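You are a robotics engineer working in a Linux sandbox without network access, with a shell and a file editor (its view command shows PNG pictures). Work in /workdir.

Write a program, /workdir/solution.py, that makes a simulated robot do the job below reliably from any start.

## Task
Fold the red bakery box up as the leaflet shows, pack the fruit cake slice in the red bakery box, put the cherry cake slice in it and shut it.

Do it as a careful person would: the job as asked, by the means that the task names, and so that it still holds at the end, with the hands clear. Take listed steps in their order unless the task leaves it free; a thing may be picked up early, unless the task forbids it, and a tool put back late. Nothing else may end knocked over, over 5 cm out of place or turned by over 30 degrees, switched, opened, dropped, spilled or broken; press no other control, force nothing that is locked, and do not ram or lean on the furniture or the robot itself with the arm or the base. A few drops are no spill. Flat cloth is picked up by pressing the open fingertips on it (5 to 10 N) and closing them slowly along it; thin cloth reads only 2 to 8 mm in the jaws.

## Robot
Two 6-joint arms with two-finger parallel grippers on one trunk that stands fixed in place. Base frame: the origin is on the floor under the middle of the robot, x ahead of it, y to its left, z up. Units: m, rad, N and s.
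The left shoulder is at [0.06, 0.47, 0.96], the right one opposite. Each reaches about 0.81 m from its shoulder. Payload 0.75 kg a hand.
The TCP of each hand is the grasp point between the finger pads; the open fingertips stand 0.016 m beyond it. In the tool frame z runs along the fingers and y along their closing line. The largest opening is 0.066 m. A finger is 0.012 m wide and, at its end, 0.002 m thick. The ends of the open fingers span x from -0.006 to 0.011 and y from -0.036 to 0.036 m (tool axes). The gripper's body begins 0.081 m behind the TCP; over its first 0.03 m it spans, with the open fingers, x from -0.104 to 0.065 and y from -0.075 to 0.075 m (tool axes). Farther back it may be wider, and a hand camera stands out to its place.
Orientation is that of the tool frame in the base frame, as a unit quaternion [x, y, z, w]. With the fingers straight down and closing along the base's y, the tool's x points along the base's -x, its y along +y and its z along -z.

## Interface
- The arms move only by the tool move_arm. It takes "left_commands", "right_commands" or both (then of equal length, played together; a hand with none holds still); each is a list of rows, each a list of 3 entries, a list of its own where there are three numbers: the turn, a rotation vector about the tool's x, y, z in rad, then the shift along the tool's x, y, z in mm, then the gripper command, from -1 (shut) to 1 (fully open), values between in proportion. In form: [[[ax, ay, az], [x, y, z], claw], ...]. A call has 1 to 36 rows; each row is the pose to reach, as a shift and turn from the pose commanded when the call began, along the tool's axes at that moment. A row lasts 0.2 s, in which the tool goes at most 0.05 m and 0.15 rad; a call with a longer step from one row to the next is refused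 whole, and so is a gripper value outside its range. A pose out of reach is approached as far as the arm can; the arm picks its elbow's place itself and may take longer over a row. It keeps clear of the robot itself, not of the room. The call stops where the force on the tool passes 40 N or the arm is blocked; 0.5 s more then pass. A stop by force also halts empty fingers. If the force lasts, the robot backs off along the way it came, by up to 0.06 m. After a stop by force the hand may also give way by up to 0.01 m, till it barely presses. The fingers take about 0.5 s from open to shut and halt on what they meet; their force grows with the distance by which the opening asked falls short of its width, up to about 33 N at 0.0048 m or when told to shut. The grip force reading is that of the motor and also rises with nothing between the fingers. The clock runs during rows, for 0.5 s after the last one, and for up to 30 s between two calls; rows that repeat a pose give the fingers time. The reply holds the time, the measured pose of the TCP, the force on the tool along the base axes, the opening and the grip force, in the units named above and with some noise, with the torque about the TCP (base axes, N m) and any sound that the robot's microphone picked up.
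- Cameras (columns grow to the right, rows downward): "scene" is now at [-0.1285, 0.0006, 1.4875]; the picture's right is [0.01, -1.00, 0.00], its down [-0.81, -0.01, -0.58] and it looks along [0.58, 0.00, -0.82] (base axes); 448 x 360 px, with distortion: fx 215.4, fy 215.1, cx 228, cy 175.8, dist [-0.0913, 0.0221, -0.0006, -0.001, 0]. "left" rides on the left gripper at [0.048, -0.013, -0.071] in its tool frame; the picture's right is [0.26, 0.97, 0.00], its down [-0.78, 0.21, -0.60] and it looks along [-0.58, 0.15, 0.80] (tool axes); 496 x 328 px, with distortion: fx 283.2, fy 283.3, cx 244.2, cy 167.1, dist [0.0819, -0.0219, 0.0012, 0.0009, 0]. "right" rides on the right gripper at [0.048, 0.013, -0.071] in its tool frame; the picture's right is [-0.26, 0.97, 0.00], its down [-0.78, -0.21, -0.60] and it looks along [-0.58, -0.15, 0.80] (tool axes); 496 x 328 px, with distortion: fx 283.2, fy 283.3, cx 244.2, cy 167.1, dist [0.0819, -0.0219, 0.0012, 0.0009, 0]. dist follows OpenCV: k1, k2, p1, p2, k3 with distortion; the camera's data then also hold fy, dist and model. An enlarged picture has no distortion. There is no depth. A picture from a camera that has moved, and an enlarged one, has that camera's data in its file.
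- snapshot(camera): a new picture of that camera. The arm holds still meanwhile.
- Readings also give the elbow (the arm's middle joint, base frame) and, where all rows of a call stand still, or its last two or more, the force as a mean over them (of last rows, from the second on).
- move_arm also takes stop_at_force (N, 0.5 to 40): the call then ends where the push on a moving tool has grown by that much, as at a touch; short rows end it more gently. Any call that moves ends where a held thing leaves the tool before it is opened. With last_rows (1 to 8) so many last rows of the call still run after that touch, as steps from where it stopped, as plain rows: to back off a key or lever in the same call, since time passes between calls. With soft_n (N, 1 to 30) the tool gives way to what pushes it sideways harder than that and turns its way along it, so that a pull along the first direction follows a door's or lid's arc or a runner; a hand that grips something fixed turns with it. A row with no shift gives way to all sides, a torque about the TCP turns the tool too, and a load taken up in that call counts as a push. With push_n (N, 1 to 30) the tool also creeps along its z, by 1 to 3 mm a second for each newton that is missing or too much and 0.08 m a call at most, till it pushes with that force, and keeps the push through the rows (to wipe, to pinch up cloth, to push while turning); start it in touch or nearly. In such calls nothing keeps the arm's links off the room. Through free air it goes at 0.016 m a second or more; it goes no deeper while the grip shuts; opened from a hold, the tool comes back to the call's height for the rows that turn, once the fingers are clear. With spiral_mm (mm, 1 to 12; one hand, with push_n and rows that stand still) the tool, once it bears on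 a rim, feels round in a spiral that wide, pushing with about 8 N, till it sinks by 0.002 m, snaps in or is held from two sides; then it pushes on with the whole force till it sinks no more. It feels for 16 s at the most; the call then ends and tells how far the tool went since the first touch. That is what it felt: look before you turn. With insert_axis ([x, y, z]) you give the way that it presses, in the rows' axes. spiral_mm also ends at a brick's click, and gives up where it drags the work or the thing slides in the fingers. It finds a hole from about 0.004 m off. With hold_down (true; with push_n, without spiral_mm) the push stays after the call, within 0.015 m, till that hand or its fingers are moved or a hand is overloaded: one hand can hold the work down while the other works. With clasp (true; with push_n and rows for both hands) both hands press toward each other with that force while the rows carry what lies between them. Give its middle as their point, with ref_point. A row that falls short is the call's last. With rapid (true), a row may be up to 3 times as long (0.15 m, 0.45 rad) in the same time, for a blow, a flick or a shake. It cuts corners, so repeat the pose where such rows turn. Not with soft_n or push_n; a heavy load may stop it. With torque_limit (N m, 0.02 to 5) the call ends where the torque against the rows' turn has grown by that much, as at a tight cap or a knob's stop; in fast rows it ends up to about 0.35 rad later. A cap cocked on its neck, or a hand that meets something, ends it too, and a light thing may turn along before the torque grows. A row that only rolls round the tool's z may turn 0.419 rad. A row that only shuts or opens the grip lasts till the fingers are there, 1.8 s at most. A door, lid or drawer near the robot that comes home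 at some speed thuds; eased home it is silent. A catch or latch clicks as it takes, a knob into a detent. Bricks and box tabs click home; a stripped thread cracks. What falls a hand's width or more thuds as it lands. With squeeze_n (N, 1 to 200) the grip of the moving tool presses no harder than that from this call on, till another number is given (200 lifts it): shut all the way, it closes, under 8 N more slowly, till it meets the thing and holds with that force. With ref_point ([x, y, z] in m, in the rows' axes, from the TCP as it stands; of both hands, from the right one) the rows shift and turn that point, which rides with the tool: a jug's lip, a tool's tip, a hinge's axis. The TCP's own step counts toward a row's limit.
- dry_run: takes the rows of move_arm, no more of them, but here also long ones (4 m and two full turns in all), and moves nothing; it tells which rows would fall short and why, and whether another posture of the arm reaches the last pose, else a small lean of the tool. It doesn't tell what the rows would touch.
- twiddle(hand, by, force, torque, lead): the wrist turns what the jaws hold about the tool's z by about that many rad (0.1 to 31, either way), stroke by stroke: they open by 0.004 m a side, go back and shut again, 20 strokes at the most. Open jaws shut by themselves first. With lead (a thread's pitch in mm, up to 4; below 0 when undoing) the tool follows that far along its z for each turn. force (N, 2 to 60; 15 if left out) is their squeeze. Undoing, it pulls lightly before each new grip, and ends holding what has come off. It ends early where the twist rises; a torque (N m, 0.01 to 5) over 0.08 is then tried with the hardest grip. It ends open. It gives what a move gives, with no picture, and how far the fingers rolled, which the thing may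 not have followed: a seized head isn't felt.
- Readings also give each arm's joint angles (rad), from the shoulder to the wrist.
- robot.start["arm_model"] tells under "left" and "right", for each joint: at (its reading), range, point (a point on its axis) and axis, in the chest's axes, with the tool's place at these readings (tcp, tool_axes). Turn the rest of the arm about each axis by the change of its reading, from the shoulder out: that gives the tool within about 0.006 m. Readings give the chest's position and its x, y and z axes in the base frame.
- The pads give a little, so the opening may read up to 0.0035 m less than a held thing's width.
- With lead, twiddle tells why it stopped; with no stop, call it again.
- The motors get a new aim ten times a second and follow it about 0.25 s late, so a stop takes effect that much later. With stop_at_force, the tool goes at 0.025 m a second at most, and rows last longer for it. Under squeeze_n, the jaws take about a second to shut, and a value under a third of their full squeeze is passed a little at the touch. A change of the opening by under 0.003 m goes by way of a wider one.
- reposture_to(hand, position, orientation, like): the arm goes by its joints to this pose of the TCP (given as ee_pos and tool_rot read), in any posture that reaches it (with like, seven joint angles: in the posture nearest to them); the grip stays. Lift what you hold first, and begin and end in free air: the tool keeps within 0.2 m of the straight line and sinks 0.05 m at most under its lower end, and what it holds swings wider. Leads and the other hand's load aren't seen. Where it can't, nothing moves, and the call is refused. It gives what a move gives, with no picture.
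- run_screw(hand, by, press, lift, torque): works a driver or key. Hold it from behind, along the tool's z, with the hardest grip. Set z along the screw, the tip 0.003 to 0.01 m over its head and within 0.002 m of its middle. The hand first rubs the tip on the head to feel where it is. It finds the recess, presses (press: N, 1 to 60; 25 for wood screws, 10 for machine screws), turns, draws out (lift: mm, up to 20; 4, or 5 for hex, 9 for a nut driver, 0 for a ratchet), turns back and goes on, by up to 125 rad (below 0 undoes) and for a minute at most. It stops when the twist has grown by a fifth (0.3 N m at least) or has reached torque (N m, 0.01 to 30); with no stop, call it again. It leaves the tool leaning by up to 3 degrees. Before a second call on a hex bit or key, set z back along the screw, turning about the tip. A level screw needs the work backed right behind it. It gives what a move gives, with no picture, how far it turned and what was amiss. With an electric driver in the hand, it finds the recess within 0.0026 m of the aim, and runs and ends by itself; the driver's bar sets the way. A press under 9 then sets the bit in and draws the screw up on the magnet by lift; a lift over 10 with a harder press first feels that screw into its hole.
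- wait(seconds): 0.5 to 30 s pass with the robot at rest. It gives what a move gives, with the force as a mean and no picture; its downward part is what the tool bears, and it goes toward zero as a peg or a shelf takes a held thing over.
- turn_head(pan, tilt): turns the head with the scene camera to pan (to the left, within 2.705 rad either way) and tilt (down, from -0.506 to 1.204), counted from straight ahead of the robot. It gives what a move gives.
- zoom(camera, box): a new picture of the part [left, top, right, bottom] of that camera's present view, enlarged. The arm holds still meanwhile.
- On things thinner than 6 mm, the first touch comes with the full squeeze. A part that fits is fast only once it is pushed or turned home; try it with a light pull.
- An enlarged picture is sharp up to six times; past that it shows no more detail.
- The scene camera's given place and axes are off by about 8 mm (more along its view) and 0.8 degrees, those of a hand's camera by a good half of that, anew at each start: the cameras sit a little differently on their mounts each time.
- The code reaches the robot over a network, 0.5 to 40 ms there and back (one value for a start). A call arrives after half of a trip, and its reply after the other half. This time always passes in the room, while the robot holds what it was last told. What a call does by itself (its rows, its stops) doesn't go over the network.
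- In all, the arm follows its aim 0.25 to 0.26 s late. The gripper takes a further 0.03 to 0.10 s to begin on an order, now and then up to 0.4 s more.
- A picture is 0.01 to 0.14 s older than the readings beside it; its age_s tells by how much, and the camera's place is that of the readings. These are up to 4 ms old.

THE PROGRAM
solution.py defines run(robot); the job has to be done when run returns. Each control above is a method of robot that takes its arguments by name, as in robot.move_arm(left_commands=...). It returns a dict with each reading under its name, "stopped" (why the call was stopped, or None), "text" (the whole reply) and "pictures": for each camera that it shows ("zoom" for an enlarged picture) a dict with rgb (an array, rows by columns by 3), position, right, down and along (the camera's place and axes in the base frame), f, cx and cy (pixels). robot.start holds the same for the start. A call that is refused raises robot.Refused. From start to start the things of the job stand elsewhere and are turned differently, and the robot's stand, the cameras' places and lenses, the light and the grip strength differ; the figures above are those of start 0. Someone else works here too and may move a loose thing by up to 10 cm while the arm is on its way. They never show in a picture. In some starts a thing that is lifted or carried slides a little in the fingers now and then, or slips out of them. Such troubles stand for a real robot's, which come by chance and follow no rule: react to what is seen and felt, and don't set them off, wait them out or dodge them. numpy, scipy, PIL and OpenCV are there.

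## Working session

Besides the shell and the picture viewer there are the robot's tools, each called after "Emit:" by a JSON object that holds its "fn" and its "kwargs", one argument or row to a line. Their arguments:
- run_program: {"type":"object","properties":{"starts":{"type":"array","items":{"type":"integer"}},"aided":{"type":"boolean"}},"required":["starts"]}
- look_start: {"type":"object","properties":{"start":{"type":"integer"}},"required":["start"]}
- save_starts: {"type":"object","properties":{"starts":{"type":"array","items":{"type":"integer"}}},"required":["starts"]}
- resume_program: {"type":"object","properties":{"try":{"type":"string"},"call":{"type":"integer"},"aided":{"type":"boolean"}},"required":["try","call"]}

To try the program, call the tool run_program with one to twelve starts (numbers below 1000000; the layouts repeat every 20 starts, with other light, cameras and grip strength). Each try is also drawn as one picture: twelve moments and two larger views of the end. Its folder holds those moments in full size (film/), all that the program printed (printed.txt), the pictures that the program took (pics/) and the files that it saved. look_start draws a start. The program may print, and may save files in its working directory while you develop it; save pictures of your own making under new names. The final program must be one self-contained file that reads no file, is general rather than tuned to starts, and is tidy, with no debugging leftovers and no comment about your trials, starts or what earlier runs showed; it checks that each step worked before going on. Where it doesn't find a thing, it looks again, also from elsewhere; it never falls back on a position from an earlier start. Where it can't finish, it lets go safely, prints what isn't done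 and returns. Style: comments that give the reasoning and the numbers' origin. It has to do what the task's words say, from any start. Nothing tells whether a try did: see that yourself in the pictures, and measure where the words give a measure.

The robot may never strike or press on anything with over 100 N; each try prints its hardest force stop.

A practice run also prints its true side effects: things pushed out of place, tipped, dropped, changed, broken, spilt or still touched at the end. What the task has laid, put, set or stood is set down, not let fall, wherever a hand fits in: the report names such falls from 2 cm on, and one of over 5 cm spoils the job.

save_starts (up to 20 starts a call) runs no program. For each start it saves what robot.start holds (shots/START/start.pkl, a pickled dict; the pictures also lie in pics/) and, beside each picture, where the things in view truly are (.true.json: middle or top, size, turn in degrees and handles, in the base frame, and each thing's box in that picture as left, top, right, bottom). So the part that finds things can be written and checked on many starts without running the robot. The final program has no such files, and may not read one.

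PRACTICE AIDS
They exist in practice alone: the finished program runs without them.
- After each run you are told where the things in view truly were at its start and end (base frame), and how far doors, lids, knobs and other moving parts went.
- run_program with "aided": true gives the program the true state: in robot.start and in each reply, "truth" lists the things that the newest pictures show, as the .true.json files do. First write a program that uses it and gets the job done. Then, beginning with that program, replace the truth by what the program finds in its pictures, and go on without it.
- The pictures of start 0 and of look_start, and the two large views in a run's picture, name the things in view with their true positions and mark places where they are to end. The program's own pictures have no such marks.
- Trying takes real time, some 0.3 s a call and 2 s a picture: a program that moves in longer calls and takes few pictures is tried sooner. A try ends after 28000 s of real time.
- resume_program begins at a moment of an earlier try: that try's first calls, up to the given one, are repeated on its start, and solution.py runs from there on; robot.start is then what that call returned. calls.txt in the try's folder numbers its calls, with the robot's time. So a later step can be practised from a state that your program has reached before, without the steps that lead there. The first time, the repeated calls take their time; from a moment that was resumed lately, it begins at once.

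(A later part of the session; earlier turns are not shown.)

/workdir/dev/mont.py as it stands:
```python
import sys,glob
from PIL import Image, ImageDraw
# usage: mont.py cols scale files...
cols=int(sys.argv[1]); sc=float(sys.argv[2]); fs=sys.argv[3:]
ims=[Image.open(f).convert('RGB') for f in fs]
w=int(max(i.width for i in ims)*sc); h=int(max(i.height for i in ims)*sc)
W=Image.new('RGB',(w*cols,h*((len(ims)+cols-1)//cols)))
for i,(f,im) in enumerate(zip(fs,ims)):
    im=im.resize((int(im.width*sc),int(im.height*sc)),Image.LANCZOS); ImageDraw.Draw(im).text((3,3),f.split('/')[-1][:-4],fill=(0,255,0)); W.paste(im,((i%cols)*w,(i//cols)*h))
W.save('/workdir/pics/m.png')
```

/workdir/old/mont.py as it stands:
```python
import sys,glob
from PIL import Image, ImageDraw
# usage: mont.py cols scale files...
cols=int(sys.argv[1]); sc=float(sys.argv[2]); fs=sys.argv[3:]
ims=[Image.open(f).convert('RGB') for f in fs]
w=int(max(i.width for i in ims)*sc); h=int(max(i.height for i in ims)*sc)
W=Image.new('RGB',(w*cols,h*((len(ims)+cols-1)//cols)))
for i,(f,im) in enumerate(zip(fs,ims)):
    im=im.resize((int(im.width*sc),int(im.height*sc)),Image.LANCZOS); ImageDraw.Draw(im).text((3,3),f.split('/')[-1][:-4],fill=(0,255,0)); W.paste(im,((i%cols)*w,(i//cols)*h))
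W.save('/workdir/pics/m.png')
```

```bash
cd /workdir; cat src/g_paths.py
```

```text
# --------------------------------------------------------------------------------------------- the hands' paths

# Each function yields (cost, waypoints) for the ways in which one hand could do a thing. Creased card springs back
# to about 0.6 of its bend beyond the first 12 degrees, so a panel that is to stand upright is bent to about 140.

def upright_tool(flip, lean=0., slant=0.):
    """Fingers down and closing along y, leaning towards +y and slanting about their closing line."""
    return rx(rad(lean)) @ tool_frame(-UP, [0, flip, 0]) @ ry(rad(slant * flip))


def touching(angles, name, x, y, R):
    """The place of the tips at which the shut fingers just touch a panel's outer face."""
    Q, t = frames(angles)[name]
    points = SHUT_FINGERS @ (Q.T @ R).T + [x, y, 0]
    depths = points[outside(RIMS[name], points) < 0, 2]
    return Q @ [x, y, -CARD / 2 - (depths.max() if len(depths) else 0)] + t


def pushing(angles, name, xy, R, off=0., away=0., touch=()):
    """Shut fingers on a panel's outer face, or `off` it and `away` along the tool."""
    return Way(touching(angles, name, *xy, R) - inward(angles, name) * off - R[:, 2] * away, R, -1, angles,
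               (name,) + touch)


def standing_walls(angles):
    return tuple(name for name in SIDES if angles[name] > 70) + (('front',) if angles['inner'] > 80 else ())


def wall_grips(angles, walls):
    """Three waypoints: over a standing wall, astride it, and shut on it at half its height."""
    for name, along, slant, flip in product(walls, (0, -12, 12, -25, 25, -50, 50), range(-50, 51, 10), (1, -1)):
        if name == 'front':
            R, p, touch = upright_tool(flip, 0, slant), np.array([along, -70.6, 29]), FRONT_WALL
            above = p + UP * 55
        else:
            R, touch = tool_frame(-UP, [flip, 0, 0]) @ ry(rad(slant)), (name,)
            p = np.array([PANELS[name].hinge[0], along, 27])
            above = p - R[:, 2] * 65
        yield .1 + abs(slant) / 40 + abs(along) / 150, [
            Way(at, R, claw, angles, touch) for at, claw in ((above, claw_for(36)), (p, claw_for(36)), (p, -1))]


FLOOR_SPOTS = [(.2 * (abs(x) + abs(y)) / 36, (x, y)) for x, y in product((0, -36, 36), repeat=2)]


def hold_paths(spots, states, walls=()):
    """The box slides at a touch, so one hand holds it: by pressing on its floor, or by a wall."""
    for R, (cost, xy) in product(orientations(), spots):
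        p = np.array([*xy, CARD - (SHUT_FINGERS @ R[2]).min()])
        yield cost + tilt_of(R) / 40, ([Way(p - R[:, 2] * away, R, -1, states[0], ('table',)) for away in (70, 12)]
                                       + [Way(p, R, -1, angles, ('table',)) for angles in states])
    for cost, ways in wall_grips(states[0], walls):
        yield cost, ways + [ways[2]._replace(angles=angles) for angles in states[1:]]


def move_paths(angles, goal):
    """The box is led by a standing wall. While it is flat a fingertip slides it, without turning it."""
    walls = standing_walls(angles)

    def along(way, t):
        return way._replace(p=placed(way.p, goal * t), R=rz(goal[2] * t) @ way.R, carried=goal * t)

    for cost, ways in wall_grips(angles, walls) if walls else hold_paths([(0, (0, 30)), (.2, (0, 0))], [angles]):
        yield cost, ways + [along(ways[2], t) for t in (.33, .67, 1)] + [along(way, 1) for way in ways[1::-1]]


def survey_paths(angles, spot):
    """Poses from which a hand's camera looks at a spot of the flat box."""
    for R, distance in product(orientations((0, 15, 30, 45)), (230, 320)):
        ray = R @ unit([-.46, 0, .89])  # the part of the camera's view that the fingers leave free
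        if ray[2] < -.55:
            p = np.array([*spot, 0]) - ray * distance - R @ [45, 0, -87]
            yield tilt_of(R) / 30 + 4 * max(0, ray[2] + .75) + (distance - 230) / 90, [Way(p, R, 1, angles)] * 2


# The free edge by which a flat panel is lifted, and the direction from there to its crease.
FREE_EDGE = {'sideR': ((127.8, 0), (-1, 0, 0)), 'sideL': ((-127.8, 0), (1, 0, 0)), 'inner': ((0, -181.2), (0, 1, 0))}


def edge_height(angles, name):
    return on_panel(angles, name, *FREE_EDGE[name][0], -CARD / 2)[2]


def edge_tool(d, lean, slant, flip):
    """Jaws that close along d and point `lean` towards it, and the direction from the rear finger to the other."""
    ahead = d * np.cos(rad(lean)) + UP * np.sin(rad(lean))
    return tool_frame(d * np.sin(rad(lean)) - UP * np.cos(rad(lean)), ahead * flip) @ ry(rad(slant)), ahead


def pry_paths(angles, name):
    """No finger gets under flat card. So one fingertip pins the card just beyond the crease, the other's rubber pad
    is squeezed against the cut edge, and the hand leans over the pin: friction carries the edge up."""
    xy, d = map(np.array, FREE_EDGE[name])
    touch, span = ('table',) + family(name), 58
    for along, slant, flip, most in product((0, -14, 14), (0, -8, 8), (1, -1), (24, 20)):
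        pin = np.r_[xy + d[:2] * span + np.abs(d[1::-1]) * along, CARD]

        def way(lean, slack, up=0., push=0.):
            (R, ahead), width = edge_tool(d, lean, slant, flip), span + slack
            up += 5 * abs(R[2, 0]) + max(0, ahead[2] * width - CARD)
            return Way(pin - ahead * width / 2 + UP * up, R, claw_for(width if slack else 40), angles, touch,
                       (d * .2 * (not slack) - UP) * push)

        yield abs(slant) / 10 + abs(along) / 50 + (24 - most) / 8, (
            [way(6, 7, 60), way(6, 7, 10), way(6, 7, 0, 3), way(6, 7, 0, 16), way(-1, 7, 0, 18)]
            + [way(-lean, 0, 0, 15) for lean in (1, most / 2, most)] + [way(-most, 2, 7), way(8 - most, 2, 55)])


def wedges(angles, name):
    """The rear finger of the open jaws goes under a raised edge like a wedge.

    Yields a cost, the waypoints that get it there, a function that makes further ones, and the hand's stance."""
    xy, d = map(np.array, FREE_EDGE[name])
    touch = ('table',) + family('front' if name == 'inner' else name)
    for along, lean, slant, flip in product((0, -25, 25, -50, 50), (40, 32, 24), range(-20, 21, 10), (1, -1)):
        R, ahead = edge_tool(d, lean, slant, flip)

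        def way(state, depth=12, width=50, push=0., back=0., up=0.):
            Q = frames(state)[name][0]
            p = on_panel(state, name, *(xy + np.abs(d[1::-1]) * along), -CARD / 2)
            p = p + depth * min(Q @ d, np.cross(np.cross(UP, d), ahead), key=lambda down: down @ Q[:, 2]) - d * back
            force = Q[:, 2] * push
            if p[2] < 2 and not up:  # under a low edge the tip slides on the table
                force = (d * (not back) - UP) * 3
            p[2] = max(p[2], 1.3 + 5 * abs(R[2, 0])) + up
            return Way(p + ahead * width / 2, R, claw_for(width), state, touch, force)

        yield ((40 - lean) / 30 + abs(slant) / 20 + abs(along) / 100,
               [way(angles, back=16, up=up) for up in (60, 12, 0)] + [way(angles)], way, (along, lean, slant, flip))


def side_paths(angles, name):
    """A side is swept over as far as its ears allow, which is 140 degrees."""
    for cost, ways, way, _ in wedges(angles, name):
        rest = bent(angles, **{name: 84})
        yield cost, ways + [way(bent(angles, **{name: max(a, angles[name])}), 12, width, push) for a, width, push in (
            (25, 50, 3), (45, 50, 4), (70, 46, 4), (100, 38, 4), (120, 30, 4), (137, 30, 5), (120, 30, 2), (100, 36, 0)
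        )] + [way(rest, 14, 40, 0, *clear) for clear in ((0, 0), (10, 0), (25, 45))]


def lift_paths(angles):
    """The front is twice as long as a side, so a fingertip pushed against its cut edge lifts it by friction alone."""
    for cost, ways, way, _ in wedges(angles, 'inner'):
        raised = bent(angles, front=27)
        yield cost, (ways + [way(state, push=1.5) for state in between_states(angles, raised, 4)[1:]]
                     + [way(raised, back=25, up=up) for up in (0, 30)])


def front_paths(angles):
    """The front wall gets its top crease and is stood up.

    Its tabs only reach the floor if the outer of the two creases along its top has been bent past square, and once
    the wall stands the ears are in the way of that. So the jaws first slide over the half raised wall, and press it
    back on to the table by a fingertip next to that crease, with the inner layer upright between them."""
    for cost, ways, way, (along, lean, slant, flip) in wedges(angles, 'inner'):
        def press(share, last=0., beyond=7., width=14., push=8., ahead_push=0.):
            front, (R, ahead) = (88 - lean) * share, edge_tool(np.array([0, 1, 0]), lean * share - last, slant, flip)
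            state = bent(angles, front=front, top=(90 + last) * (1 - share) if width < 20 else 48)
            p = on_panel(state, 'front', along, -125.2 + beyond, CARD / 2 + 5 * abs(R[2, 0]))
            return Way(p - ahead * width / 2, R, claw_for(width) if width > CARD else -1, state, ways[0].touch,
                       np.array([0, ahead_push, -push * (1 - share)]))

        creased, creasings = angles, [(0, [])]
        if angle_of(angles, 'roll') < 35:
            creased, raised = bent(angles, front=8, top=50, inner=3), bent(angles, front=88 - lean)
            first = ([way(bent(angles, front=max(a, angles['front'])), push=1.5) for a in (16, 34)]
                     + [way(raised, depth, width, 1.5) for depth, width in ((12, 50), (20, 16), (62, 14))]
                     + [press(share) for share in (.75, .5, .25, 0)] + [press(0, 0, 1.5, CARD)])
            last = [press(0, 0, 5, 50, 0), way(creased, 30, back=12)]
            creasings = [(extra, first + [press(0, most, 1.5, CARD, 8, 7)] + last) for extra, most in ((0, 13), (1, 6))]
        # The push goes in far from the edge, where the fingertip can't slide off as the crease gives.
        raising = [way(bent(creased, front=max(a, creased['front']), top=top, inner=3), 30, push=push)
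                   for a, top, push in ((20, 58, 2), (42, 66, 3), (65, 66, 3), (86, 66, 3), (68, 58, 1))]
        leaving = [way(bent(creased, front=47), 30, 50, 0, *clear) for clear in ((0, 0), (14, 0), (28, 55))]
        for extra, creasing in creasings:
            yield cost + extra, ways + creasing + raising + leaving


def ear_paths(angles, name):
    """A fingertip pushes an upright ear round, far past square, and comes back with it. A back ear goes farther:
    if it rests more than 10 degrees short of square, its corner digs into the rising back wall."""
    xy, rest = np.sign(PANELS[name].outline[1]) * [108, 109], bent(angles, **{name: 70})
    for extra, most in ((0, 155), (.6, 147), (1.5, 138)) if name in BACK_EARS else ((0, 138),):
        states = between_states(angles, bent(angles, **{name: most}), 7)
        for R in orientations((0, 12, 22, 30, 37, 44)):
            first, last = [inward(state, name) @ R[:, 2] for state in (states[0], states[-1])]
            if first > -.8 and last > -.45:
                yield extra + 2 * max(0, .2 - last) + tilt_of(R) / 40, (
                    [pushing(angles, name, xy, R, 18, 60), pushing(angles, name, xy, R, 16)]
                    + [pushing(state, name, xy, R) for state in states]
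                    + [pushing(rest, name, xy, R, 8), pushing(rest, name, xy, R, 12, 55)])


def roll_paths(angles):
    """One finger rolls the inner layer over and down. The other one backs the front wall from outside, but only
    at the end: a pad that bears on the wall sticks there, and keeps the hand from sinking."""
    roll, front = angle_of(angles, 'roll'), angles['front']
    for x, slant, flip in product((-35, 35), range(-30, 31, 10), (1, -1)):
        def way(front, roll, lean, width=None, back=0., up=0., push=0., gap=0.):
            state, R = bent(angles, front=front, roll=roll), upright_tool(flip, lean, slant)
            ahead, leading = R[:, 1] * flip, on_panel(state, 'inner', x, -167, -CARD / 2) + [0, -back, up]
            width = (leading[1] + 75.5 + gap) / ahead[1] if width is None else width
            return Way(leading - ahead * width / 2, R, claw_for(width), state, ('table',) + FRONT_WALL, -UP * push)

        yield 1.2 + abs(slant) / 30, [
            way(front, roll, 20, 64, 22, 58), way(front, roll, 20, 64, *((18, 0) if front + roll < 120 else (0, 18))),
            way(75, roll + 12, 20, 64, 1), way(90, max(75, roll + 18), 20, 64, push=2),
            way(90, max(100, roll + 20), 20, 60, push=5), way(90, 125, 20, push=7, gap=7),
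            way(90, 145, 20, push=7, gap=4), way(90, 160, 19, push=6, gap=1), way(90, 180, -6, push=6),
            way(90, 180, 0, 30, -10), way(90, 180, 0, 30, -10, 50)]


def seat_paths(angles):
    """Shut fingertips, set across the wall's top, press its inner layer down."""
    for x, lean, slant, flip in product((0, -25, 25), range(-30, 31, 10), (0, 10, 20), (1, -1)):
        R = ry(rad(lean)) @ rx(rad(-slant)) @ tool_frame(-UP, [flip, 0, 0])
        yield abs(x) / 60 + abs(lean) / 30 + slant / 20, [
            Way(np.array([x, -69.5, 56 + up]), R, -1, angles, FRONT_WALL, -UP * push)
            for up, push in ((50, 0), (9, 0), (0, 3), (9, 0), (50, 0))]


def tip_paths(angles):
    """The lid is too heavy for a pad's friction. So the empty tray is tipped over on to it, the table bends the
    back crease, and the lid comes up as the tray is set down again."""
    crease, rest = np.array([0, 74, CARD / 2]), bent(angles, back=36)
    for cost, ways in wall_grips(angles, ('front',)):
        held = ways[2]
        tipped = [held._replace(p=crease + rx(-rad(t)) @ (held.p - crease), R=rx(-rad(t)) @ held.R, angles=FLAT,
                                force=-UP * min(8, t / 3)) for t in np.linspace(0, 97, 7)[1:]]
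        seated = [held._replace(R=rx(rad(t)) @ held.R, angles=rest, force=-UP * 10) for t in (0, 8, 8)]
        yield cost, ways + tipped + tipped[-2::-1] + seated + [way._replace(angles=rest) for way in ways[::-1]]


def lean_paths(angles):
    """A fingertip leans the lid forward from behind, which sets it steeper and starts its own crease."""
    steps = ((52, 4), (65, 12), (72, 25), (78, 37), (83, 47), (72, 40), (56, 28), (42, 19))
    states = [angles] + [bent(angles, back=back, lid=max(lid, angles['lid'])) for back, lid in steps]
    for R, x in product(orientations((30, 40, 50), range(225, 316, 15)), (0, -20, 20)):
        def way(state, *clear):
            return pushing(state, 'flap', (x, 270), R, *clear, touch=('lid',))

        yield abs(tilt_of(R) - 42) / 30 + abs(R[0, 2]) + abs(x) / 50, (
            [way(angles, 14, 55), way(angles, 12)] + [way(state) for state in states]
            + [way(states[-1], 12), way(states[-1], 16, 55)])


def pinch_paths(name, xy, states, slants, width):
    """The jaws take a panel of the lid from beyond the lid's end, and turn with it through these states."""
    for slant, flip in product(slants, (1, -1)):
        grip = tool_frame(rz(rad(slant)) @ [0, -1, 0], UP * flip)

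        def way(state, claw, away=0.):
            R = frames(state)[name][0] @ grip
            return Way(on_panel(state, name, *xy) - R[:, 2] * away, R, claw, state, (name, 'lid'))

        yield abs(slant) / 40, ([way(states[0], claw_for(width), away) for away in (65, 0)]
                                + [way(state, -1) for state in states]
                                + [way(states[-1], claw_for(width), away) for away in (0, 50)])


def twist_paths(angles, wing):
    """The wrist's roll gives a pinched wing its first bend."""
    side = np.sign(PANELS[wing].hinge[0])
    for extra, back in ((-1.5, angles['back']), (-.7, 80)):
        states = between_states(angles, bent(angles, back=back, **{wing: 112}), 6)
        states += between_states(states[-1], bent(angles, **{wing: 56}), 3)[1:]
        for cost, ways in pinch_paths(wing, (101 * side, 232), states, -side * np.arange(10, 41, 5), 30):
            yield cost + extra, ways


def clamp_paths(angles, wing):
    """The jaws squeeze a wing flat against the lid, after which it rests a little past square and clears the wall."""
    out = np.array([np.sign(PANELS[wing].hinge[0]), 0, 0])
    for flip, (extra, steeper) in product((1, -1), ((-1.5, 8), (-.7, 35))):
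        def way(state, tilt=0., width=None, off=0., away=0.):
            # The pads stand astride the crease, on the two outer faces, 28 mm from it.
            half, F = rad(180 - state[wing]) / 2, frames(state)['lid'][0]
            c, s = np.cos(half), np.sin(half)
            R = rx(-rad(tilt)) @ tool_frame(-F[:, 1], F @ (UP * c + out * s) * flip)
            p = on_panel(state, 'lid', 72 * out[0], 233) + F @ (UP * s - out * c) * (28 * c - CARD / 2 * s - 5 - off)
            return Way(p - R[:, 2] * away, R, claw_for(56 * s + CARD * c if width is None else width), state,
                       (wing, 'lid') + ('flap',) * (off == 0))

        def at(angle):
            return bent(angles, back=min(88, angles['back'] + steeper), **{wing: angle})

        rest = bent(angles, **{wing: 96})
        yield extra, [way(angles, 10, 64, 32, 50), way(angles, 10, 64, 32), way(angles, 10, 64),
                      way(at(angles[wing]), 10), way(at(100), 7), way(at(125), 3), way(at(150)), way(at(172), 0, 0),
                      way(at(140), 2), way(at(105), 7, 50), way(rest, 7, 62, 30), way(rest, 7, 62, 30, 60)]


def flap_paths(angles):
    """The pinched flap is stood up while the lid leans back.

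    The lid has no catch. The flap is creased only lightly, so that its spring wedges it behind the front wall."""
    bend, rest = bent(angles, back=18, lid=6, flap=106), bent(angles, back=30, lid=10, flap=52)
    states = between_states(angles, bend, 6) + between_states(bend, rest, 3)[1:]
    for x in (0, -15, 15):
        for cost, ways in pinch_paths('flap', (x, 291), states, (0, -10, 10, -20, 20), 36):
            yield cost + abs(x) / 60, ways


# The slices lie side by side along y, 12 mm apart: that leaves room for a finger on either side of each, and for
# the wings. They are carried no higher than it takes to pass over the 54 mm walls.
SLICE_PLACE, CARRY_HEIGHT = {'fruit': (30., 2.), 'cherry': (-30., 2.)}, 68.


def grasps(angles, kind, pose, z):
    """Ways to take a slice across its width and lift it, and the tool's slant and height on the slice."""
    for lean, slant, flip in product((0, -6, 6, -12, 12), (0, -12, 12, -22, 22, -30, 30), (1, -1)):
        R, height, touch = rz(pose[2]) @ upright_tool(flip, lean, slant), 8 + abs(lean) / 6, (kind, 'board', 'floor')
        p = np.array([*pose[:2], z + height])
        ways = [Way(p - R[:, 2] * 70, R, 1, angles), Way(p, R, 1, angles, touch + SIDES),
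                Way(p, R, -1, angles, touch), Way(p + UP * 28, R, -1, angles, touch)]
        yield abs(lean) / 10 + abs(slant) / 40, ways, upright_tool(flip, 0, slant), height


def pack_paths(angles, kind, pose, z):
    """A slice is taken at `pose` (in the box frame), carried over the wall and set down in its place."""
    for (cost, ways, grip, height), turn in product(grasps(angles, kind, pose, z), (90, -90)):
        R = rz(rad(turn)) @ grip
        over, down = [np.array([*SLICE_PLACE[kind], level + height]) for level in (CARRY_HEIGHT, CARD - 2)]
        # Farther out than 165 mm, the half diagonals of box and slice, the slice passes the box at any height.
        share = min(1, 165 / norm(pose[:2]))
        near = np.r_[pose[:2] * share, over[2]]
        halfway = blend(ways[3], (over, R), 1 - share)[1]
        touch, free = SIDES + ('fruit', 'cherry'), claw_for(SLICE[1] + 7)
        yield cost, ways + [Way(near, halfway, -1, angles), Way(over, R, -1, angles), Way(down, R, -1, angles, touch),
                            Way(down + UP * 2, R, free, angles, touch), Way(over + UP * 10, R, free, angles)]


def drag_paths(angles, kind, pose, z, away, distance):
    """A slice beyond the reach of an upright hand is drawn nearer by a fingertip that rests on its middle."""
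    for tilt, swing, flip, upright in product(range(10, 50, 3), (0, -15, 15, -30, 30), (1, -1), (0, 12, 24)):
        ahead = rz(rad(swing)) @ away

        def way(share, up=0., push=0.):
            t = rad(max(0, tilt - upright * share))
            R = tool_frame(ahead * np.sin(t) - UP * np.cos(t), np.cross(UP, ahead) * flip)
            corner = SHUT_FINGERS[np.argmin(SHUT_FINGERS @ R[2])] * [1, 0, 1]
            p = np.array([*pose[:2], z + SLICE[2] + up]) - away * (3 + distance * share) - R @ corner
            return Way(p, R, -1, angles, (kind, 'board'), -UP * push)

        yield tilt / 50 + abs(swing) / 100 + upright / 80, (
            [way(0, 45), way(0, 5)] + [way(share, 0, 6) for share in (0, .5, 1)] + [way(1, 45)])


def at_least(angles, **least):
    return bent(angles, **{name: max(angle, angles[name]) for name, angle in least.items()})


def swing_states(angles):
    """The states, waypoint for waypoint, as the lid is swung over the box. The back wall gives first."""
    on = [at_least(angles, back=back, lid=lid) for back, lid in ((44, 24), (66, 27), (83, 33), (89, 45))]
    return [angles] * 3 + on[:3] + on[2:3] * 4 + on[3:]


def swing_paths(states):
    """Shut fingers go in under the lid like a shovel, far enough from its edge not to slip off whichever crease
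    gives more."""
    for R, x in product(orientations((30, 40, 48), range(225, 316, 15)), (-40, 0, 40)):
        yield abs(tilt_of(R) - 40) / 30 + abs(R[0, 2]) + abs(x) / 100, [
            pushing(state, 'lid', (x, 238), R, *clear, touch=('flap',))
            for state, clear in zip(states, [(14, 55), (12, 0)] + [()] * 9)]


def steady_paths(states):
    """The jaws hold the front wall till the push on the lid points down, and lean out from under the flap."""
    steps = ([(0, 36, -70.6, 88, 0), (0, 36, -70.6, 33, 0)] + [(0, 0, -70.6, 33, 8)] * 4
             + [(8, 40, -68, 35, 0), (32, 44, -70, 55, 0), (36, 44, -108, 90, 0)] + [(30, 36, -135, 130, 0)] * 2)
    for x, slant, flip, keep in product((0, -12, 12), range(-30, 31, 10), (1, -1), (0, 1)):
        yield abs(slant) / 40 + abs(x) / 60, [
            Way(np.array([x, y, z]), upright_tool(flip, lean, slant * (keep or not lean)), claw_for(width), state,
                FRONT_WALL, -UP * push) for (lean, width, y, z, push), state in zip(steps, states)]


# Lid and flap, and the push on the flap. Its tip has to be inside the front wall when the lid is at 72.
TUCK = ((47, 62, 1), (51, 76, 2), (56, 93, 3), (62, 106, 4), (67, 110, 4), (72, 108, 3), (78, 104, 2))


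def press_paths(angles):
    """Shut fingers press the lid home, near its front edge."""
    shut = bent(angles, **SHUT)
    for R in orientations((0, 12, 24, 36)):
        p = np.array([0, -42, 54 - (SHUT_FINGERS @ R[2]).min()])
        yield tilt_of(R) / 40, [Way(p + UP * up, R, -1, state, ('lid', 'flap'), -UP * push) for up, state, push in (
            (52, angles, 0), (28, angles, 0), (0, shut, 4), (55, shut, 0))]


def tuck_paths(angles):
    """With the jaws astride the flap's crease, the front finger presses the flap in while the rear one brings the
    lid down. The lid would spring up again, so that finger stays on it while the other steps out over the wall."""
    states, shut = [at_least(angles, lid=lid, flap=flap) for lid, flap, _ in TUCK], bent(angles, **SHUT)
    for x, slant, lean, flip in product((-25, 0, 25), range(-30, 31, 10), (18, 26), (1, -1)):
        touch = ('flap', 'lid') + FRONT_WALL

        def on_flap(state, push=0., up=0.):
            R = upright_tool(flip, lean, slant)
            p = on_panel(state, 'flap', x, 288, -CARD / 2 - 1) + R[:, 1] * flip * 16 + UP * up
            return Way(p, R, claw_for(32), state, touch, inward(state, 'flap') * push)

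        def on_lid(state, lean, width, z, push):
            R = upright_tool(flip, lean, slant)
            p = np.array([x, -32, z + 5 * abs(R[2, 0])]) - R[:, 1] * flip * width / 2
            return Way(p, R, claw_for(width), state, touch, -UP * push)

        yield abs(slant) / 40 + abs(x) / 60, (
            [on_flap(angles, 0, 45), on_flap(angles, 0, 14)]
            + [on_flap(state, step[2]) for state, step in zip(states, TUCK)]
            + [on_lid(states[-1], 12, 38, 69, 2), on_lid(states[-1], 5, 50, 65, 2), on_lid(shut, 3, 58, 54, 4),
               on_lid(shut, 3, 58, 105, 0)])


def backstop_paths(states):
    """Shut fingers stand behind the back wall, or the tuck would push the box away."""
    for R in orientations((15, 25, 35), range(225, 316, 15)):
        fingers = SHUT_FINGERS @ R.T
        y = 75.5 - fingers[fingers[:, 2] < 16, 1].min()

        def way(state, off=0., up=0., push=0.):
            p = np.array([0, y + off + 51 * np.cos(rad(state['back'])), 37 + up])
            return Way(p, R, -1, state, ('back', 'lid'), np.array([0, -push, 0]))

        yield abs(tilt_of(R) - 25) / 30 + abs(R[0, 2]), (
            [way(states[0], 25, 50)] * 2 + [way(states[2], 10)] + [way(state, push=2) for state in states[3:9]]
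            + [way(state, 1) for state in states[9:-1]] + [way(states[-1], 25, 60)])
```

```bash
cd /workdir; cat src/f_rig.py; cat dev/e_call.py; cat dev/build.sh
```

```text
# ----------------------------------------------------------------------------------------------- moving, looking

def blend(first, second, t):
    """A pose between two poses."""
    return first[0] + (second[0] - first[0]) * t, rotation(rotvec(second[1] @ first[1].T) * t) @ first[1]


def spans(first, second, shift, turn):
    return max(norm(second[0] - first[0]) / shift, norm(rotvec(second[1] @ first[1].T)) / turn)


class Rig:
    """Moves the fingertips to true poses in the box frame, making up for the arms' errors, sag and friction."""

    def __init__(self, robot):
        self.robot, self.reply, self.world = robot, robot.start, World()
        self.planner = Planner(self.world)
        self.scene = {k: v for k, v in robot.start['pictures']['scene'].items() if k != 'rgb'}
        self.q = {h: self.read_joints(h) for h in HANDS}
        self.aim = dict(self.q)  # the joint readings last aimed at
        self.laden = False  # whether a slice is in the jaws
        self.command = {h: forward(h, q - sag_and_friction(h, q)[0]) for h, q in self.q.items()}
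        self.heading = {h: np.zeros(6) for h in HANDS}  # the way each joint last turned, from -1 to 1
        self.goal = {}  # the pose in the box frame last aimed at, while it holds
        self.claw, self.force = dict.fromkeys(HANDS, 1.), dict.fromkeys(HANDS, ZERO)
        self.clicks = 0

    def read_joints(self, hand):
        """The joint readings, sharpened by the tool's pose, which is given to more digits."""
        q = np.delete(self.reply[hand + '_joint angles'], 2) * SIGNS[hand]
        (p, R), (p0, R0), J = read_pose(self.reply, hand), forward(hand, q), jacobian(hand, q)
        weighted = J.T * np.repeat([.0002, .002], 3) ** -2.
        return q + np.linalg.solve(weighted @ J + np.eye(6) / .001 ** 2, weighted @ np.r_[p - p0, rotvec(R @ R0.T)])

    def take(self, reply):
        self.reply = reply
        self.clicks += sum(line.count('click') for line in reply['text'].split('\n') if line.startswith('heard'))
        for hand in HANDS:
            q = self.read_joints(hand)
            self.world.arm_moved(hand, norm(q - self.q[hand]))
            self.q[hand] = q

    def tips(self, hand):
        return self.world.tips(hand, self.q[hand])

    def width(self, hand):
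        return self.reply[hand + '_grip_width'] * 1000

    def borne(self, hand):
        """The force with which the tool presses down."""
        return self.reply[hand + '_ft_force'][2]

    def wait(self, seconds):
        self.take(self.robot.wait(seconds=seconds))

    def move(self, **arguments):
        self.take(self.robot.move_arm(**arguments))
        if self.reply['stopped'] or 'out of reach' in self.reply['text']:
            reason = self.reply['stopped'] or 'a pose was out of reach'
            for hand in HANDS:
                self.restate(hand)
            if 'left the tool' in reason:
                raise Slipped(reason)
            raise Stuck(reason)

    def restate(self, hand):
        """Rows count from the commanded pose, which a stop changes: this makes it a known one again."""
        q = self.q[hand]
        p, R = forward(hand, q - sag_and_friction(hand, q)[0])
        try:
            self.take(self.robot.reposture_to(hand=hand, position=p.tolist(),
                                              orientation=Rotation.from_matrix(R).as_quat().tolist(),
                                              like=np.insert(q * SIGNS[hand], 2, 0).tolist()))
        except self.robot.Refused:
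            p, R = read_pose(self.reply, hand)
        self.command[hand] = p, R

    def stand_still(self):
        """Forgets the aims that a stop has cut short."""
        self.aim, self.goal = dict(self.q), {}
        self.heading, self.force = {h: np.zeros(6) for h in HANDS}, dict.fromkeys(HANDS, ZERO)

    def give(self, hand, q, force):
        """How far the joints give while the tool presses with this force."""
        return jacobian(hand, q)[:3].T @ self.world.box()[0] @ force / STIFFNESS

    def commanded(self, hand, q, force, firm):
        """The pose to command so that the joints come to read q while the tool presses with this force."""
        q = q + self.give(hand, q, force)
        self.heading[hand] = np.clip(self.heading[hand] + (q - self.aim[hand]) / .002, -1, 1)
        if firm:  # whichever way the shoulder creeps, its friction is not to take anything off the press
            self.heading[hand][1] = 1
        self.aim[hand], self.force[hand] = q, force
        sag, friction = sag_and_friction(hand, q)
        return forward(hand, q - sag + friction * self.heading[hand])

    def send(self, poses, **limits):
        """Sends lists of commanded (place, turn, claw), of equal length for both hands, within a row's limits."""
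        rows, last = {h: [] for h in poses}, dict(self.command)
        for step in zip(*poses.values()):
            to = dict(zip(poses, step))
            count = int(max(spans(last[h], to[h], .048, .145) for h in poses)) + 1
            for h in poses:
                rows[h] += [(*blend(last[h], to[h], (k + 1) / count), to[h][2]) for k in range(count)]
            last = to
        for i in range(0, max(map(len, rows.values())), 36):
            arguments = {}
            for h in rows:
                (p0, R0), part = self.command[h], rows[h][i:i + 36]
                arguments[h + '_commands'] = [[rotvec(R0.T @ R).tolist(), (R0.T @ (p - p0) * 1000).tolist(),
                                               float(np.clip(claw, -1, 1))] for p, R, claw in part]
                self.command[h], self.claw[h] = part[-1][:2], part[-1][2]
            meant = {h: (*self.command[h], self.claw[h]) for h in HANDS}
            try:
                self.move(**arguments, **limits)
            except Stuck as trouble:
                if self.laden or not isinstance(trouble, Slipped):
                    self.stand_still()
                    raise
                # Card that is being folded comes and goes between the pads, so the motion carries on.
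                row = re.search(r'row (\d+)', str(trouble))
                rest = {h: path[i + int(row[1]) if row else i:] or path[-1:] for h, path in rows.items()}
                return self.send({h: rest.get(h, [meant[h]] * max(map(len, rest.values()))) for h in HANDS}, **limits)

    def play(self, paths, firm=False):
        """Plays lists of (joints, claw, force) for one hand or both."""
        count = max(map(len, paths.values()))
        self.send({h: [(*self.commanded(h, q, force, firm), claw) for q, claw, force in
                       path + path[-1:] * (count - len(path))] for h, path in paths.items()})

    def follow(self, ways, shift=20., turn=.13, firm=False):
        """Straight lines through each hand's waypoints; two hands pass theirs together."""
        at = {h: Way(*(self.goal.get(h) or self.tips(h)), self.claw[h], None, force=self.force[h]) for h in ways}
        q, paths = dict(self.q), {h: [] for h in ways}
        for step in zip(*ways.values()):
            to = dict(zip(ways, step))
            count = int(max(max(spans(at[h], to[h], shift, turn), norm(to[h].force - at[h].force) / 8) for h in ways))
            for h, t in product(ways, np.linspace(0, 1, count + 2)[1:]):
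                a, b = at[h], to[h]
                q[h] = self.world.joints(h, *blend(a, b, t), q[h])
                paths[h].append((q[h], a.claw + (b.claw - a.claw) * t, a.force + (b.force - a.force) * t))
            at = to
        self.goal.update({h: at[h][:2] for h in ways})
        self.play(paths, firm)

    def do(self, option, first, last, **pace):
        self.follow({option.hand: option.ways[first:last]}, **pace)

    def grip(self, hand, claw, **limits):
        self.send({hand: [(*self.command[hand], claw)]}, **limits)

    def travel(self, goals):
        """Through free air to each hand's (joints, claw): at once if the arms keep apart, else one by one."""
        planner, orders = self.planner, [list(goals.items()), list(goals.items())[::-1]]
        if len(goals) == 2:  # where each hand is in the other's way, one is parked first
            orders += [[(hand, (PARKED[hand], goal[1])), first, (hand, goal)] for first, (hand, goal) in orders]
        for order in orders:
            at, legs = {h: (self.aim[h], self.claw[h]) for h in HANDS}, []
            for h, (q, claw) in order:
                line = planner.route(h, at[h][0], q, (at[h][1], claw), planner.spheres(OTHER[h], *at[OTHER[h]]))
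                if line is None:
                    break
                legs.append({h: [(x, claw, ZERO) for x in line]})
                at[h] = q, claw
            else:
                break
        else:
            raise Stuck('no free way for the arms')
        if len(legs) == 2:
            both = {**legs[0], **legs[1]}
            if all(apart(*[planner.spheres(h, *path[min(i, len(path) - 1)][:2]) for h, path in both.items()]) > 20
                   for i in range(max(map(len, both.values())))):
                legs = [both]
        for leg in legs:
            for h in leg:
                self.goal.pop(h, None)
            self.play(leg)

    def ready(self, *options, parked=()):
        """Brings hands to the first waypoints of their options, and parks others."""
        goals = {o.hand: (self.world.joints(o.hand, *o.ways[0][:2], o.joints[0]), o.ways[0].claw) for o in options}
        goals.update({h: (PARKED[h], 1.) for h in parked if np.abs(self.aim[h] - PARKED[h]).max() > .02})
        if goals:
            self.travel(goals)

    def touched(self, hand, z, width=0.):
        """Tells the filter that the lower fingertip rests on something z over the table."""
        corners = SHUT_FINGERS[:8] + np.outer(np.repeat([1, -1], 4), [0, width / 2, 0])
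        self.world.felt(hand, self.q[hand], TIP + corners[np.argmin(corners @ self.tips(hand)[1][2])], z)

    def snapshot(self, name):
        return self.robot.snapshot(camera=name)['pictures'][name]

    def zoom(self, xy, half):
        """An enlarged picture of the scene, `half` pixels to either side of a place on the table."""
        size = np.array([half, .8 * half])
        middle = project(self.world.camera('scene', self.scene), np.r_[xy / 1000, TABLE + .02])
        middle = np.clip(middle, size, [447, 359] - size)
        box = np.r_[middle - size, middle + size].astype(int).tolist()
        return self.robot.zoom(camera='scene', box=box)['pictures']['zoom']

    def picture(self, name, half=70):
        """A picture of the box, and the joints it was taken at."""
        if name == 'scene':
            return name, self.zoom(placed(np.array([0, 50, 0]), self.world.pose)[:2], half), None
        return name, self.snapshot(name), self.q[name]

    def look(self, *names):
        for name in names:
            self.world.fit(*self.picture(name))

    def calibrate(self, hand, picture):
        p, R = read_pose(self.reply, hand)
        self.world.mount[hand] = fit_mount(seen_from(picture, R, p), self.width(hand))


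LIMIT=5000
TRIES=globals().get('TRIES',1 if 'RESUME' in globals() else 6)
@wrap(Rig,'follow')
def _(s,call,ways,*a,**k):
    v=DBG['verbose']; DBG['verbose']=0
    try: call()
    finally:
        DBG['verbose']=v
        if v:
            s.snapshot('scene')
            if 'RESUME' in globals(): cv2.imwrite(f"s_{DBG['calls']}.jpg",s.zoom(s.world.pose[:2]+[30,50],70)['rgb'][...,::-1])
            log(f"#{DBG['calls']-1}",news(),*[f"{h[0]}{w[-1].p.round().astype(int)}>{(s.tips(h)[0]-w[-1].p).round().astype(int)}" for h,w in ways.items()])
@wrap(Job,'wait')
def _(s,call,t):
    call(); s.snapshot('scene')
    if s.worker: trace(s,'wait',s.worker.hand)
def test(s): steps(s,verbose=('shutting',))
cd /workdir; if [ $# = 0 ]; then cat src/[a-h]_*.py > solution.py; else cat src/[a-h]_*.py dev/hooks.py "$@" > solution.py; fi; python -m py_compile solution.py
```

```bash
cd /workdir; cut -c1-220 runs/108_start74/log.txt | sed -n '/raising the front/,$p' | head -70; ls runs/108_start74 runs/108_start74/film | head -70
```

```text
>> raising the front wall: stopped in row 5 (right hand): the force on the tool passed its limit at 43 N (the readings are from after the stop); the commanded pose is now the measured one
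#169 t206 measured sideR 82(82) [377.  98.   5.] 
#171 t206 measured sideL 80(81) [377.  98.   5.] 
#173 t206 measured feR 77(78) [377.  98.   5.] 
#175 t206 measured feL 78(78) [377.  98.   5.] 
#179 t206 measured front -1(0) top -1(-0) inner 2(-0) [377.  98.   5.] 
#180 plan r0.4/g29/az90t40[0,-170,17] l0.0/g30/az0t0[0,0,3] 0s
!! 190 stopped in row 5 (right hand): the force on the tool passed its limit at 40 N (the readings are from after the
>> raising the front wall: stopped in row 5 (right hand): the force on the tool passed its limit at 40 N (the readings are from after the stop); the commanded pose is now the measured one
#198 t226 measured sideR 82(82) [377.  97.   5.] 
#200 t226 measured sideL 80(81) [377.  97.   5.] 
#202 t226 measured feR 77(78) [377.  97.   5.] 
#204 t226 measured feL 78(78) [377.  97.   5.] 
#208 t226 measured front -1(0) top -1(-0) inner 2(-0) [378.  97.   5.] 
#209 plan r0.4/g29/az90t40[0,-170,17] l0.0/g29/az0t0[0,0,3] 1s
!! 219 stopped in row 6 (right hand): the force on the tool passed its limit at 40 N (the readings are from after the
>> raising the front wall: stopped in row 6 (right hand): the force on the tool passed its limit at 40 N (the readings are from after the stop); the commanded pose is now the measured one
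#227 t245 measured sideR 82(82) [378.  97.   5.] 
#229 t245 measured sideL 80(81) [378.  97.   5.] 
#231 t245 measured feR 77(78) [378.  97.   5.] 
#233 t245 measured feL 79(78) [378.  97.   5.] 
#237 t245 measured front -1(0) top -1(-0) inner 2(-0) [378.  97.   5.] 
#238 plan r0.4/g29/az90t40[0,-170,17] l0.0/g29/az0t0[0,0,3] 1s
!! 248 stopped in row 5 (right hand): the force on the tool passed its limit at 40 N (the readings are from after the
>> raising the front wall: stopped in row 5 (right hand): the force on the tool passed its limit at 40 N (the readings are from after the stop); the commanded pose is now the measured one
#256 t265 measured sideR 82(82) [378.  97.   5.] 
#258 t265 measured sideL 80(81) [378.  97.   5.] 
#260 t265 measured feR 77(78) [378.  97.   5.] 
#262 t265 measured feL 79(78) [378.  97.   5.] 
#266 t265 measured front -1(0) top -1(-0) inner 2(-0) [378.  97.   5.] 
#267 plan r0.4/g29/az90t40[0,-170,17] l0.0/g29/az0t0[0,0,3] 1s
!! 277 stopped in row 5 (right hand): the force on the tool passed its limit at 40 N (the readings are from after the
>> raising the front wall: stopped in row 5 (right hand): the force on the tool passed its limit at 40 N (the readings are from after the stop); the commanded pose is now the measured one
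#285 t284 measured sideR 82(82) [378.  97.   5.] 
#287 t284 measured sideL 80(81) [378.  97.   5.] 
#289 t284 measured feR 77(78) [378.  97.   5.] 
#291 t284 measured feL 79(78) [378.  97.   5.] 
#295 t284 measured front -1(0) top -1(-0) inner 2(-0) [378.  97.   5.] 
#296 plan r0.5/g29/az90t40[0,-170,17] l0.0/g29/az0t0[0,0,3] 0s
!! 306 stopped in row 5 (right hand): the force on the tool passed its limit at 40 N (the readings are from after the
>> raising the front wall: stopped in row 5 (right hand): the force on the tool passed its limit at 40 N (the readings are from after the stop); the commanded pose is now the measured one
#314 t302 measured sideR 82(82) [378.  96.   5.] 
#316 t302 measured sideL 80(81) [378.  96.   5.] 
#318 t302 measured feR 77(78) [378.  96.   5.] 
#320 t302 measured feL 79(78) [378.  96.   5.] 
#324 t302 measured front -1(0) top -2(-0) inner 2(-0) [378.  96.   5.] 
STUCK stopped in row 5 (right hand): the force on the tool passed its limit at 40 N (the readings are from after the stop); the commanded pose is now the measured one
END 468 302.4 {'move_arm': (126, 187), 'snapshot': (69, 45), 'zoom': (112, 62), 'wait': (6, 29), 'reposture_to': (12, 8)} 
runs/108_start74:
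calls.txt
film
film.png
log.txt
pics
printed.txt
solution.py
states.pkl
v003_1scene.jpg
v006_2left.jpg
v007_3right.jpg
v010_4left.jpg
v011_5right.jpg
v012_6scene.jpg
v015_7left.jpg
v020_8scene.jpg
v021_9left.jpg
v024_0left.jpg
v026_1left.jpg
v047_2scene.jpg
v047_3scene.jpg
v047_4scene.jpg
v047_5left.jpg
v050_6left.jpg
v051_7right.jpg
v054_8left.jpg
v056_9left.jpg
v063_0scene.jpg
v063_1scene.jpg
v063_2left.jpg
v067_3left.jpg
v069_4left.jpg
v091_5scene.jpg
v091_6scene.jpg
v091_7scene.jpg
v091_8left.jpg
v094_9right.jpg
v095_0left.jpg
v098_1right.jpg
v100_2right.jpg
v107_3scene.jpg
v107_4scene.jpg
v107_5right.jpg
v111_6left.jpg
v116_7scene.jpg
v117_8left.jpg
v120_9right.jpg
v121_0left.jpg
v125_1right.jpg
v134_2scene.jpg
v134_3scene.jpg
v134_4right.jpg
v137_5right.jpg
v138_6left.jpg
v142_7right.jpg
v151_0right.jpg
v151_8scene.jpg
v151_9scene.jpg
v154_1right.jpg
v155_2left.jpg
v158_3right.jpg
v160_4right.jpg
v167_5scene.jpg
v169_6scene.jpg
v169_7scene.jpg
v171_8scene.jpg
v171_9scene.jpg
v173_0scene.jpg
v173_1scene.jpg
```

```bash
cd /workdir; cat dev/hooks.py
```

```text
# DEV HOOKS
import time, pickle, traceback
np.set_printoptions(precision=1,suppress=True,linewidth=200)
DBG={'views':[],'f':open('log.txt','w'),'states':{},'t':{},'calls':0,'truth':{},'seen':{},'t0':time.time(),'verbose':globals().get('VERBOSE',0)}
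TRUE={'sideR':'right side','sideL':'left side','front earR':'right front ear','front earL':'left front ear','back earR':'right back ear','back earL':'left back ear','front':'front wall','top':'wall top','inner':'inner wall','back':'back wall','lid':'lid','wingR':'right lid wing','wingL':'left lid wing','flap':'lid flap'}
_print=print
def log(*a): _print(*a,file=DBG['f'],flush=True)
def print(*a): _print(*[str(x)[:90] for x in a]); log('>>',*a)
def short(n): return n.replace('front ear','fe').replace('back ear','be')
def true_angles(): return {n:DBG['truth']['red bakery box '+v]['now'] for n,v in TRUE.items() if 'red bakery box '+v in DBG['truth']}
def news():
    old=DBG['seen']; new={k:v for k,v in true_angles().items() if abs(v-old.get(k,0))>2.4}; old.update(new); out=' '.join(f'{short(k)}={v:.0f}' for k,v in new.items())
    for k in ('red bakery box','fruit cake slice','cherry cake slice'):
        b=DBG['truth'].get(k)
        if b:
            v=np.r_[np.array(b['centre'])*1000-[0,0,740],b['yaw'],b['tilt']]
            if np.abs(v-old.get(k,999)).max()>2.5: old[k]=v; out+=' <%s %.0f %.0f z%.0f %.0f t%.0f>'%(k[0],*v)
    return out
def describe(o):
    R=o.ways[1].R; return f"{o.hand[0]}{o.cost:.1f}/g{min(o.gap,99):.0f}/az{np.degrees(np.arctan2(R[1,2],R[0,2])):.0f}t{tilt_of(R):.0f}{o.ways[min(2,len(o.ways)-1)].p.round().astype(int).tolist()}".replace(' ','')
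def snap(s):
    d={k:v for k,v in s.__dict__.items() if k not in('robot','reply','world','planner','holder','worker')}
    d.update(w=s.world.__dict__,blocks={k:tuple(v) for k,v in s.planner.blocks.items()},table=s.planner.table,holder=s.holder and (s.holder.cost,s.holder.hand,[tuple(x) for x in s.holder.ways]),step=DBG.get('step',0),dbg=(DBG['calls'],DBG['truth']))
    DBG['states'][DBG['calls']]=pickle.dumps(d)
def restore(robot,blob):
    d=pickle.loads(blob); s=Job.__new__(Job); s.world=World(); s.world.__dict__.update(d.pop('w')); s.planner=Planner(s.world); s.planner.blocks={k:Block(*v) for k,v in d.pop('blocks').items()}; s.planner.table=d.pop('table'); DBG['step']=d.pop('step'); DBG['calls'],DBG['truth']=d.pop('dbg')
    s.sprung={}; s.laden=False; s.fallen=set(); s.__dict__.update(d); s.holder=s.holder and Option(*s.holder[:2],[Way(*x) for x in s.holder[2]],None,None); s.worker=None; s.robot=robot; s.reply=robot.start
    if 'left_ee_pos' not in s.reply: s.wait(.5)
    return s
class Timed:
    def __init__(s,r): s.r=r; s.start=r.start; s.Refused=r.Refused; s.note(r.start)
    def note(s,o): DBG['truth'].update({t['name']:t for t in o.get('truth') or []})
    def __getattr__(s,n):
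        def f(**k):
            t=time.time(); o=getattr(s.r,n)(**k); DBG['calls']+=1; e=DBG['t'].setdefault(n,[0,0]); e[0]+=1; e[1]+=time.time()-t; s.note(o)
            for l in o.get('text','').split('\n'):
                if l.startswith(('heard','stopped')) or 'out of reach' in l: log('!!',DBG['calls'],l[:110])
            if time.time()-DBG['t0']>globals().get('LIMIT',3000): raise TimeoutError
            return o
        return f
def wrap(cls,name):
    old=getattr(cls,name)
    def deco(f): setattr(cls,name,lambda s,*a,**k:f(s,lambda:old(s,*a,**k),*a,**k))
    return deco
def trace(s,tag,h): log(f"#{DBG['calls']}",tag,news(),f"{h[0]}{s.tips(h)[0].round().astype(int)} F{np.round(s.reply[h+'_ft_force']).astype(int)} w{s.width(h):.1f}")
@wrap(Rig,'follow')
def _(s,call,ways,*a,**k):
    call()
    if DBG['verbose']:
        for h,w in ways.items(): trace(s,f'to{w[-1].p.round().astype(int)}',h)
@wrap(Rig,'grip')
def _(s,call,h,*a,**k):
    call()
    if DBG['verbose']: trace(s,'grip',h)
@wrap(Job,'arrange')
def _(s,call,*a):
    snap(s); t=time.time(); c=DBG['calls']; o=call(); log(f"#{c} plan",*map(describe,o if isinstance(o,tuple) else [o]),f'{time.time()-t:.0f}s'); return o
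@wrap(Job,'move_box')
def _(s,call,o):
    goal=s.world.pose; goal=np.r_[placed(o.ways[-1].carried,goal)[:2],goal[2]+o.ways[-1].carried[2]]; call(); log(f"#{DBG['calls']} moved",describe(o),(goal*[1,1,57.3]).round(),(s.world.pose*[1,1,57.3]).round(),news())
@wrap(Job,'measure')
def _(s,call,creases,expected,**k):
    x,P=s.world.x.copy(),s.world.P.copy(); n=len(DBG['views']); b=s.world.angles(); call(); a,t=s.world.angles(),true_angles(); DBG.setdefault('measures',[]).append((DBG['calls'],creases,expected,b,None,n,len(DBG['views']),t))
    log(f"#{DBG['calls']} t{s.reply['time_s']:.0f} measured",*[f"{short(c)} {a[c]:.0f}({t.get(c,np.nan):.0f})" for c in CREASES if c in creases or abs(a[c]-t.get(c,a[c]))>6 or 'roll' in creases and c in('top','inner')],(s.world.pose*[1,1,57.3]).round(),news())
@wrap(Job,'find_slice')
def _(s,call,kind,near):
    o=call(); log(f"#{DBG['calls']}",kind,(o[0]*[1,1,57.3]).round(),o[1],news()); return o
_fit_slice=fit_slice
def fit_slice(c,pose,z):
    o=_fit_slice(c,pose,z); DBG['views'].append((DBG['calls'],'slice',c,(pose,z),None,None,dict(DBG['truth']),None))
    if DBG['verbose']>1: log('slice fit',relative(pose,o[0])*[1,1,57.3],round(float(o[1]),2))
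    return o
def draw(c,ang,sc=1.5):
    im=cv2.resize(c['rgb'],None,fx=sc,fy=sc,interpolation=cv2.INTER_CUBIC); P=edge_points(ang,c['position'])[0]; v=~hidden(ang,c['position'],P)&((P-c['position'])@c['along']>20)
    for u in (project(c,P[v])+.5)*sc-.5:
        if np.abs(u).max()<5000: cv2.circle(im,(int(round(u[0])),int(round(u[1]))),1,(0,255,0),-1)
    return im
@wrap(World,'fit')
def _(w,call,name,c,q,*a):
    DBG['views'].append((DBG['calls'],name,{**c,'rgb':cv2.imencode('.jpg',c['rgb'],[1,96])[1]},q,w.x.copy(),w.P.astype(np.float32),dict(DBG['truth']),dict(w.mount))); call()
    cv2.imwrite(f"v{DBG['calls']:03d}_{len(DBG['views'])%10}{name}.jpg",draw(w.camera_in_box(name,c,q),w.angles())[...,::-1])
def shot(s,tag,k=45): cv2.imwrite(f's_{tag}.jpg',s.zoom(s.world.pose[:2],k)['rgb'][...,::-1])
def steps(s,last=None,verbose=()):
    for i,(name,fin,act,tries) in enumerate(s.steps()):
        def action(): snap(s); act()
        step=(fin,action,min(tries,globals().get("TRIES",3)))
        if i<DBG.get('step',0): continue
        DBG['step']=i; old=DBG['verbose']; DBG['verbose']=old or any(v in name for v in verbose); s.work(name,*step); DBG['verbose']=old; log(f"== {name} #{DBG['calls']} t{s.reply['time_s']:.0f} real {time.time()-DBG['t0']:.0f}")
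        if last and last in name: break
def run(robot):
    import base64
    robot=Timed(robot); s=DBG['job']=restore(robot,base64.b64decode(RESUME[min(RESUME,key=lambda t:abs(t-robot.start['time_s']))])) if 'RESUME' in globals() else Job(robot)
    try: test(s)
    except Stuck as e: log('STUCK',e)
    except Exception: log(traceback.format_exc()[-500:])
    finally:
        snap(s); pickle.dump((DBG['views'],DBG.get('measures')),open('views.pkl','wb')); pickle.dump(DBG['states'],open('states.pkl','wb')); log('END',round(time.time()-DBG['t0']),s.reply['time_s'],{k:(v[0],round(v[1])) for k,v in DBG['t'].items()},news())
_best_angles=best_angles
def best_angles(cameras,before,expected,creases):
    o=_best_angles(cameras,before,expected,creases)
    if creases==('back','lid') and expected['back']>80: t=true_angles(); log('swing check',[(round(o[k]),round(t.get(k,-1))) for k in creases])
    return o
```

```bash
cd /workdir; sed -n 158,166p runs/108_start74/calls.txt | cut -c1-400; python dev/mont.py 2 1.0 runs/108_start74/v158_3right.jpg runs/108_start74/v160_4right.jpg; ls runs/108_start74/pics | sed -n 60,80p
```

```text
158 196.1 s snapshot
159 197.3 s move_arm
160 197.3 s snapshot
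161 198.9 s move_arm
162 199.6 s reposture_to
163 200.3 s reposture_to
164 201.8 s move_arm
165 203.4 s move_arm
166 206.1 s move_arm
068_scene.png
070_left.json
070_left.png
071_zoom.json
071_zoom.png
072_zoom.json
072_zoom.png
076_zoom.json
076_zoom.png
077_left.json
077_left.png
079_left.json
079_left.png
097_scene.json
097_scene.png
100_left.json
100_left.png
101_zoom.json
101_zoom.png
104_zoom.json
104_zoom.png
```

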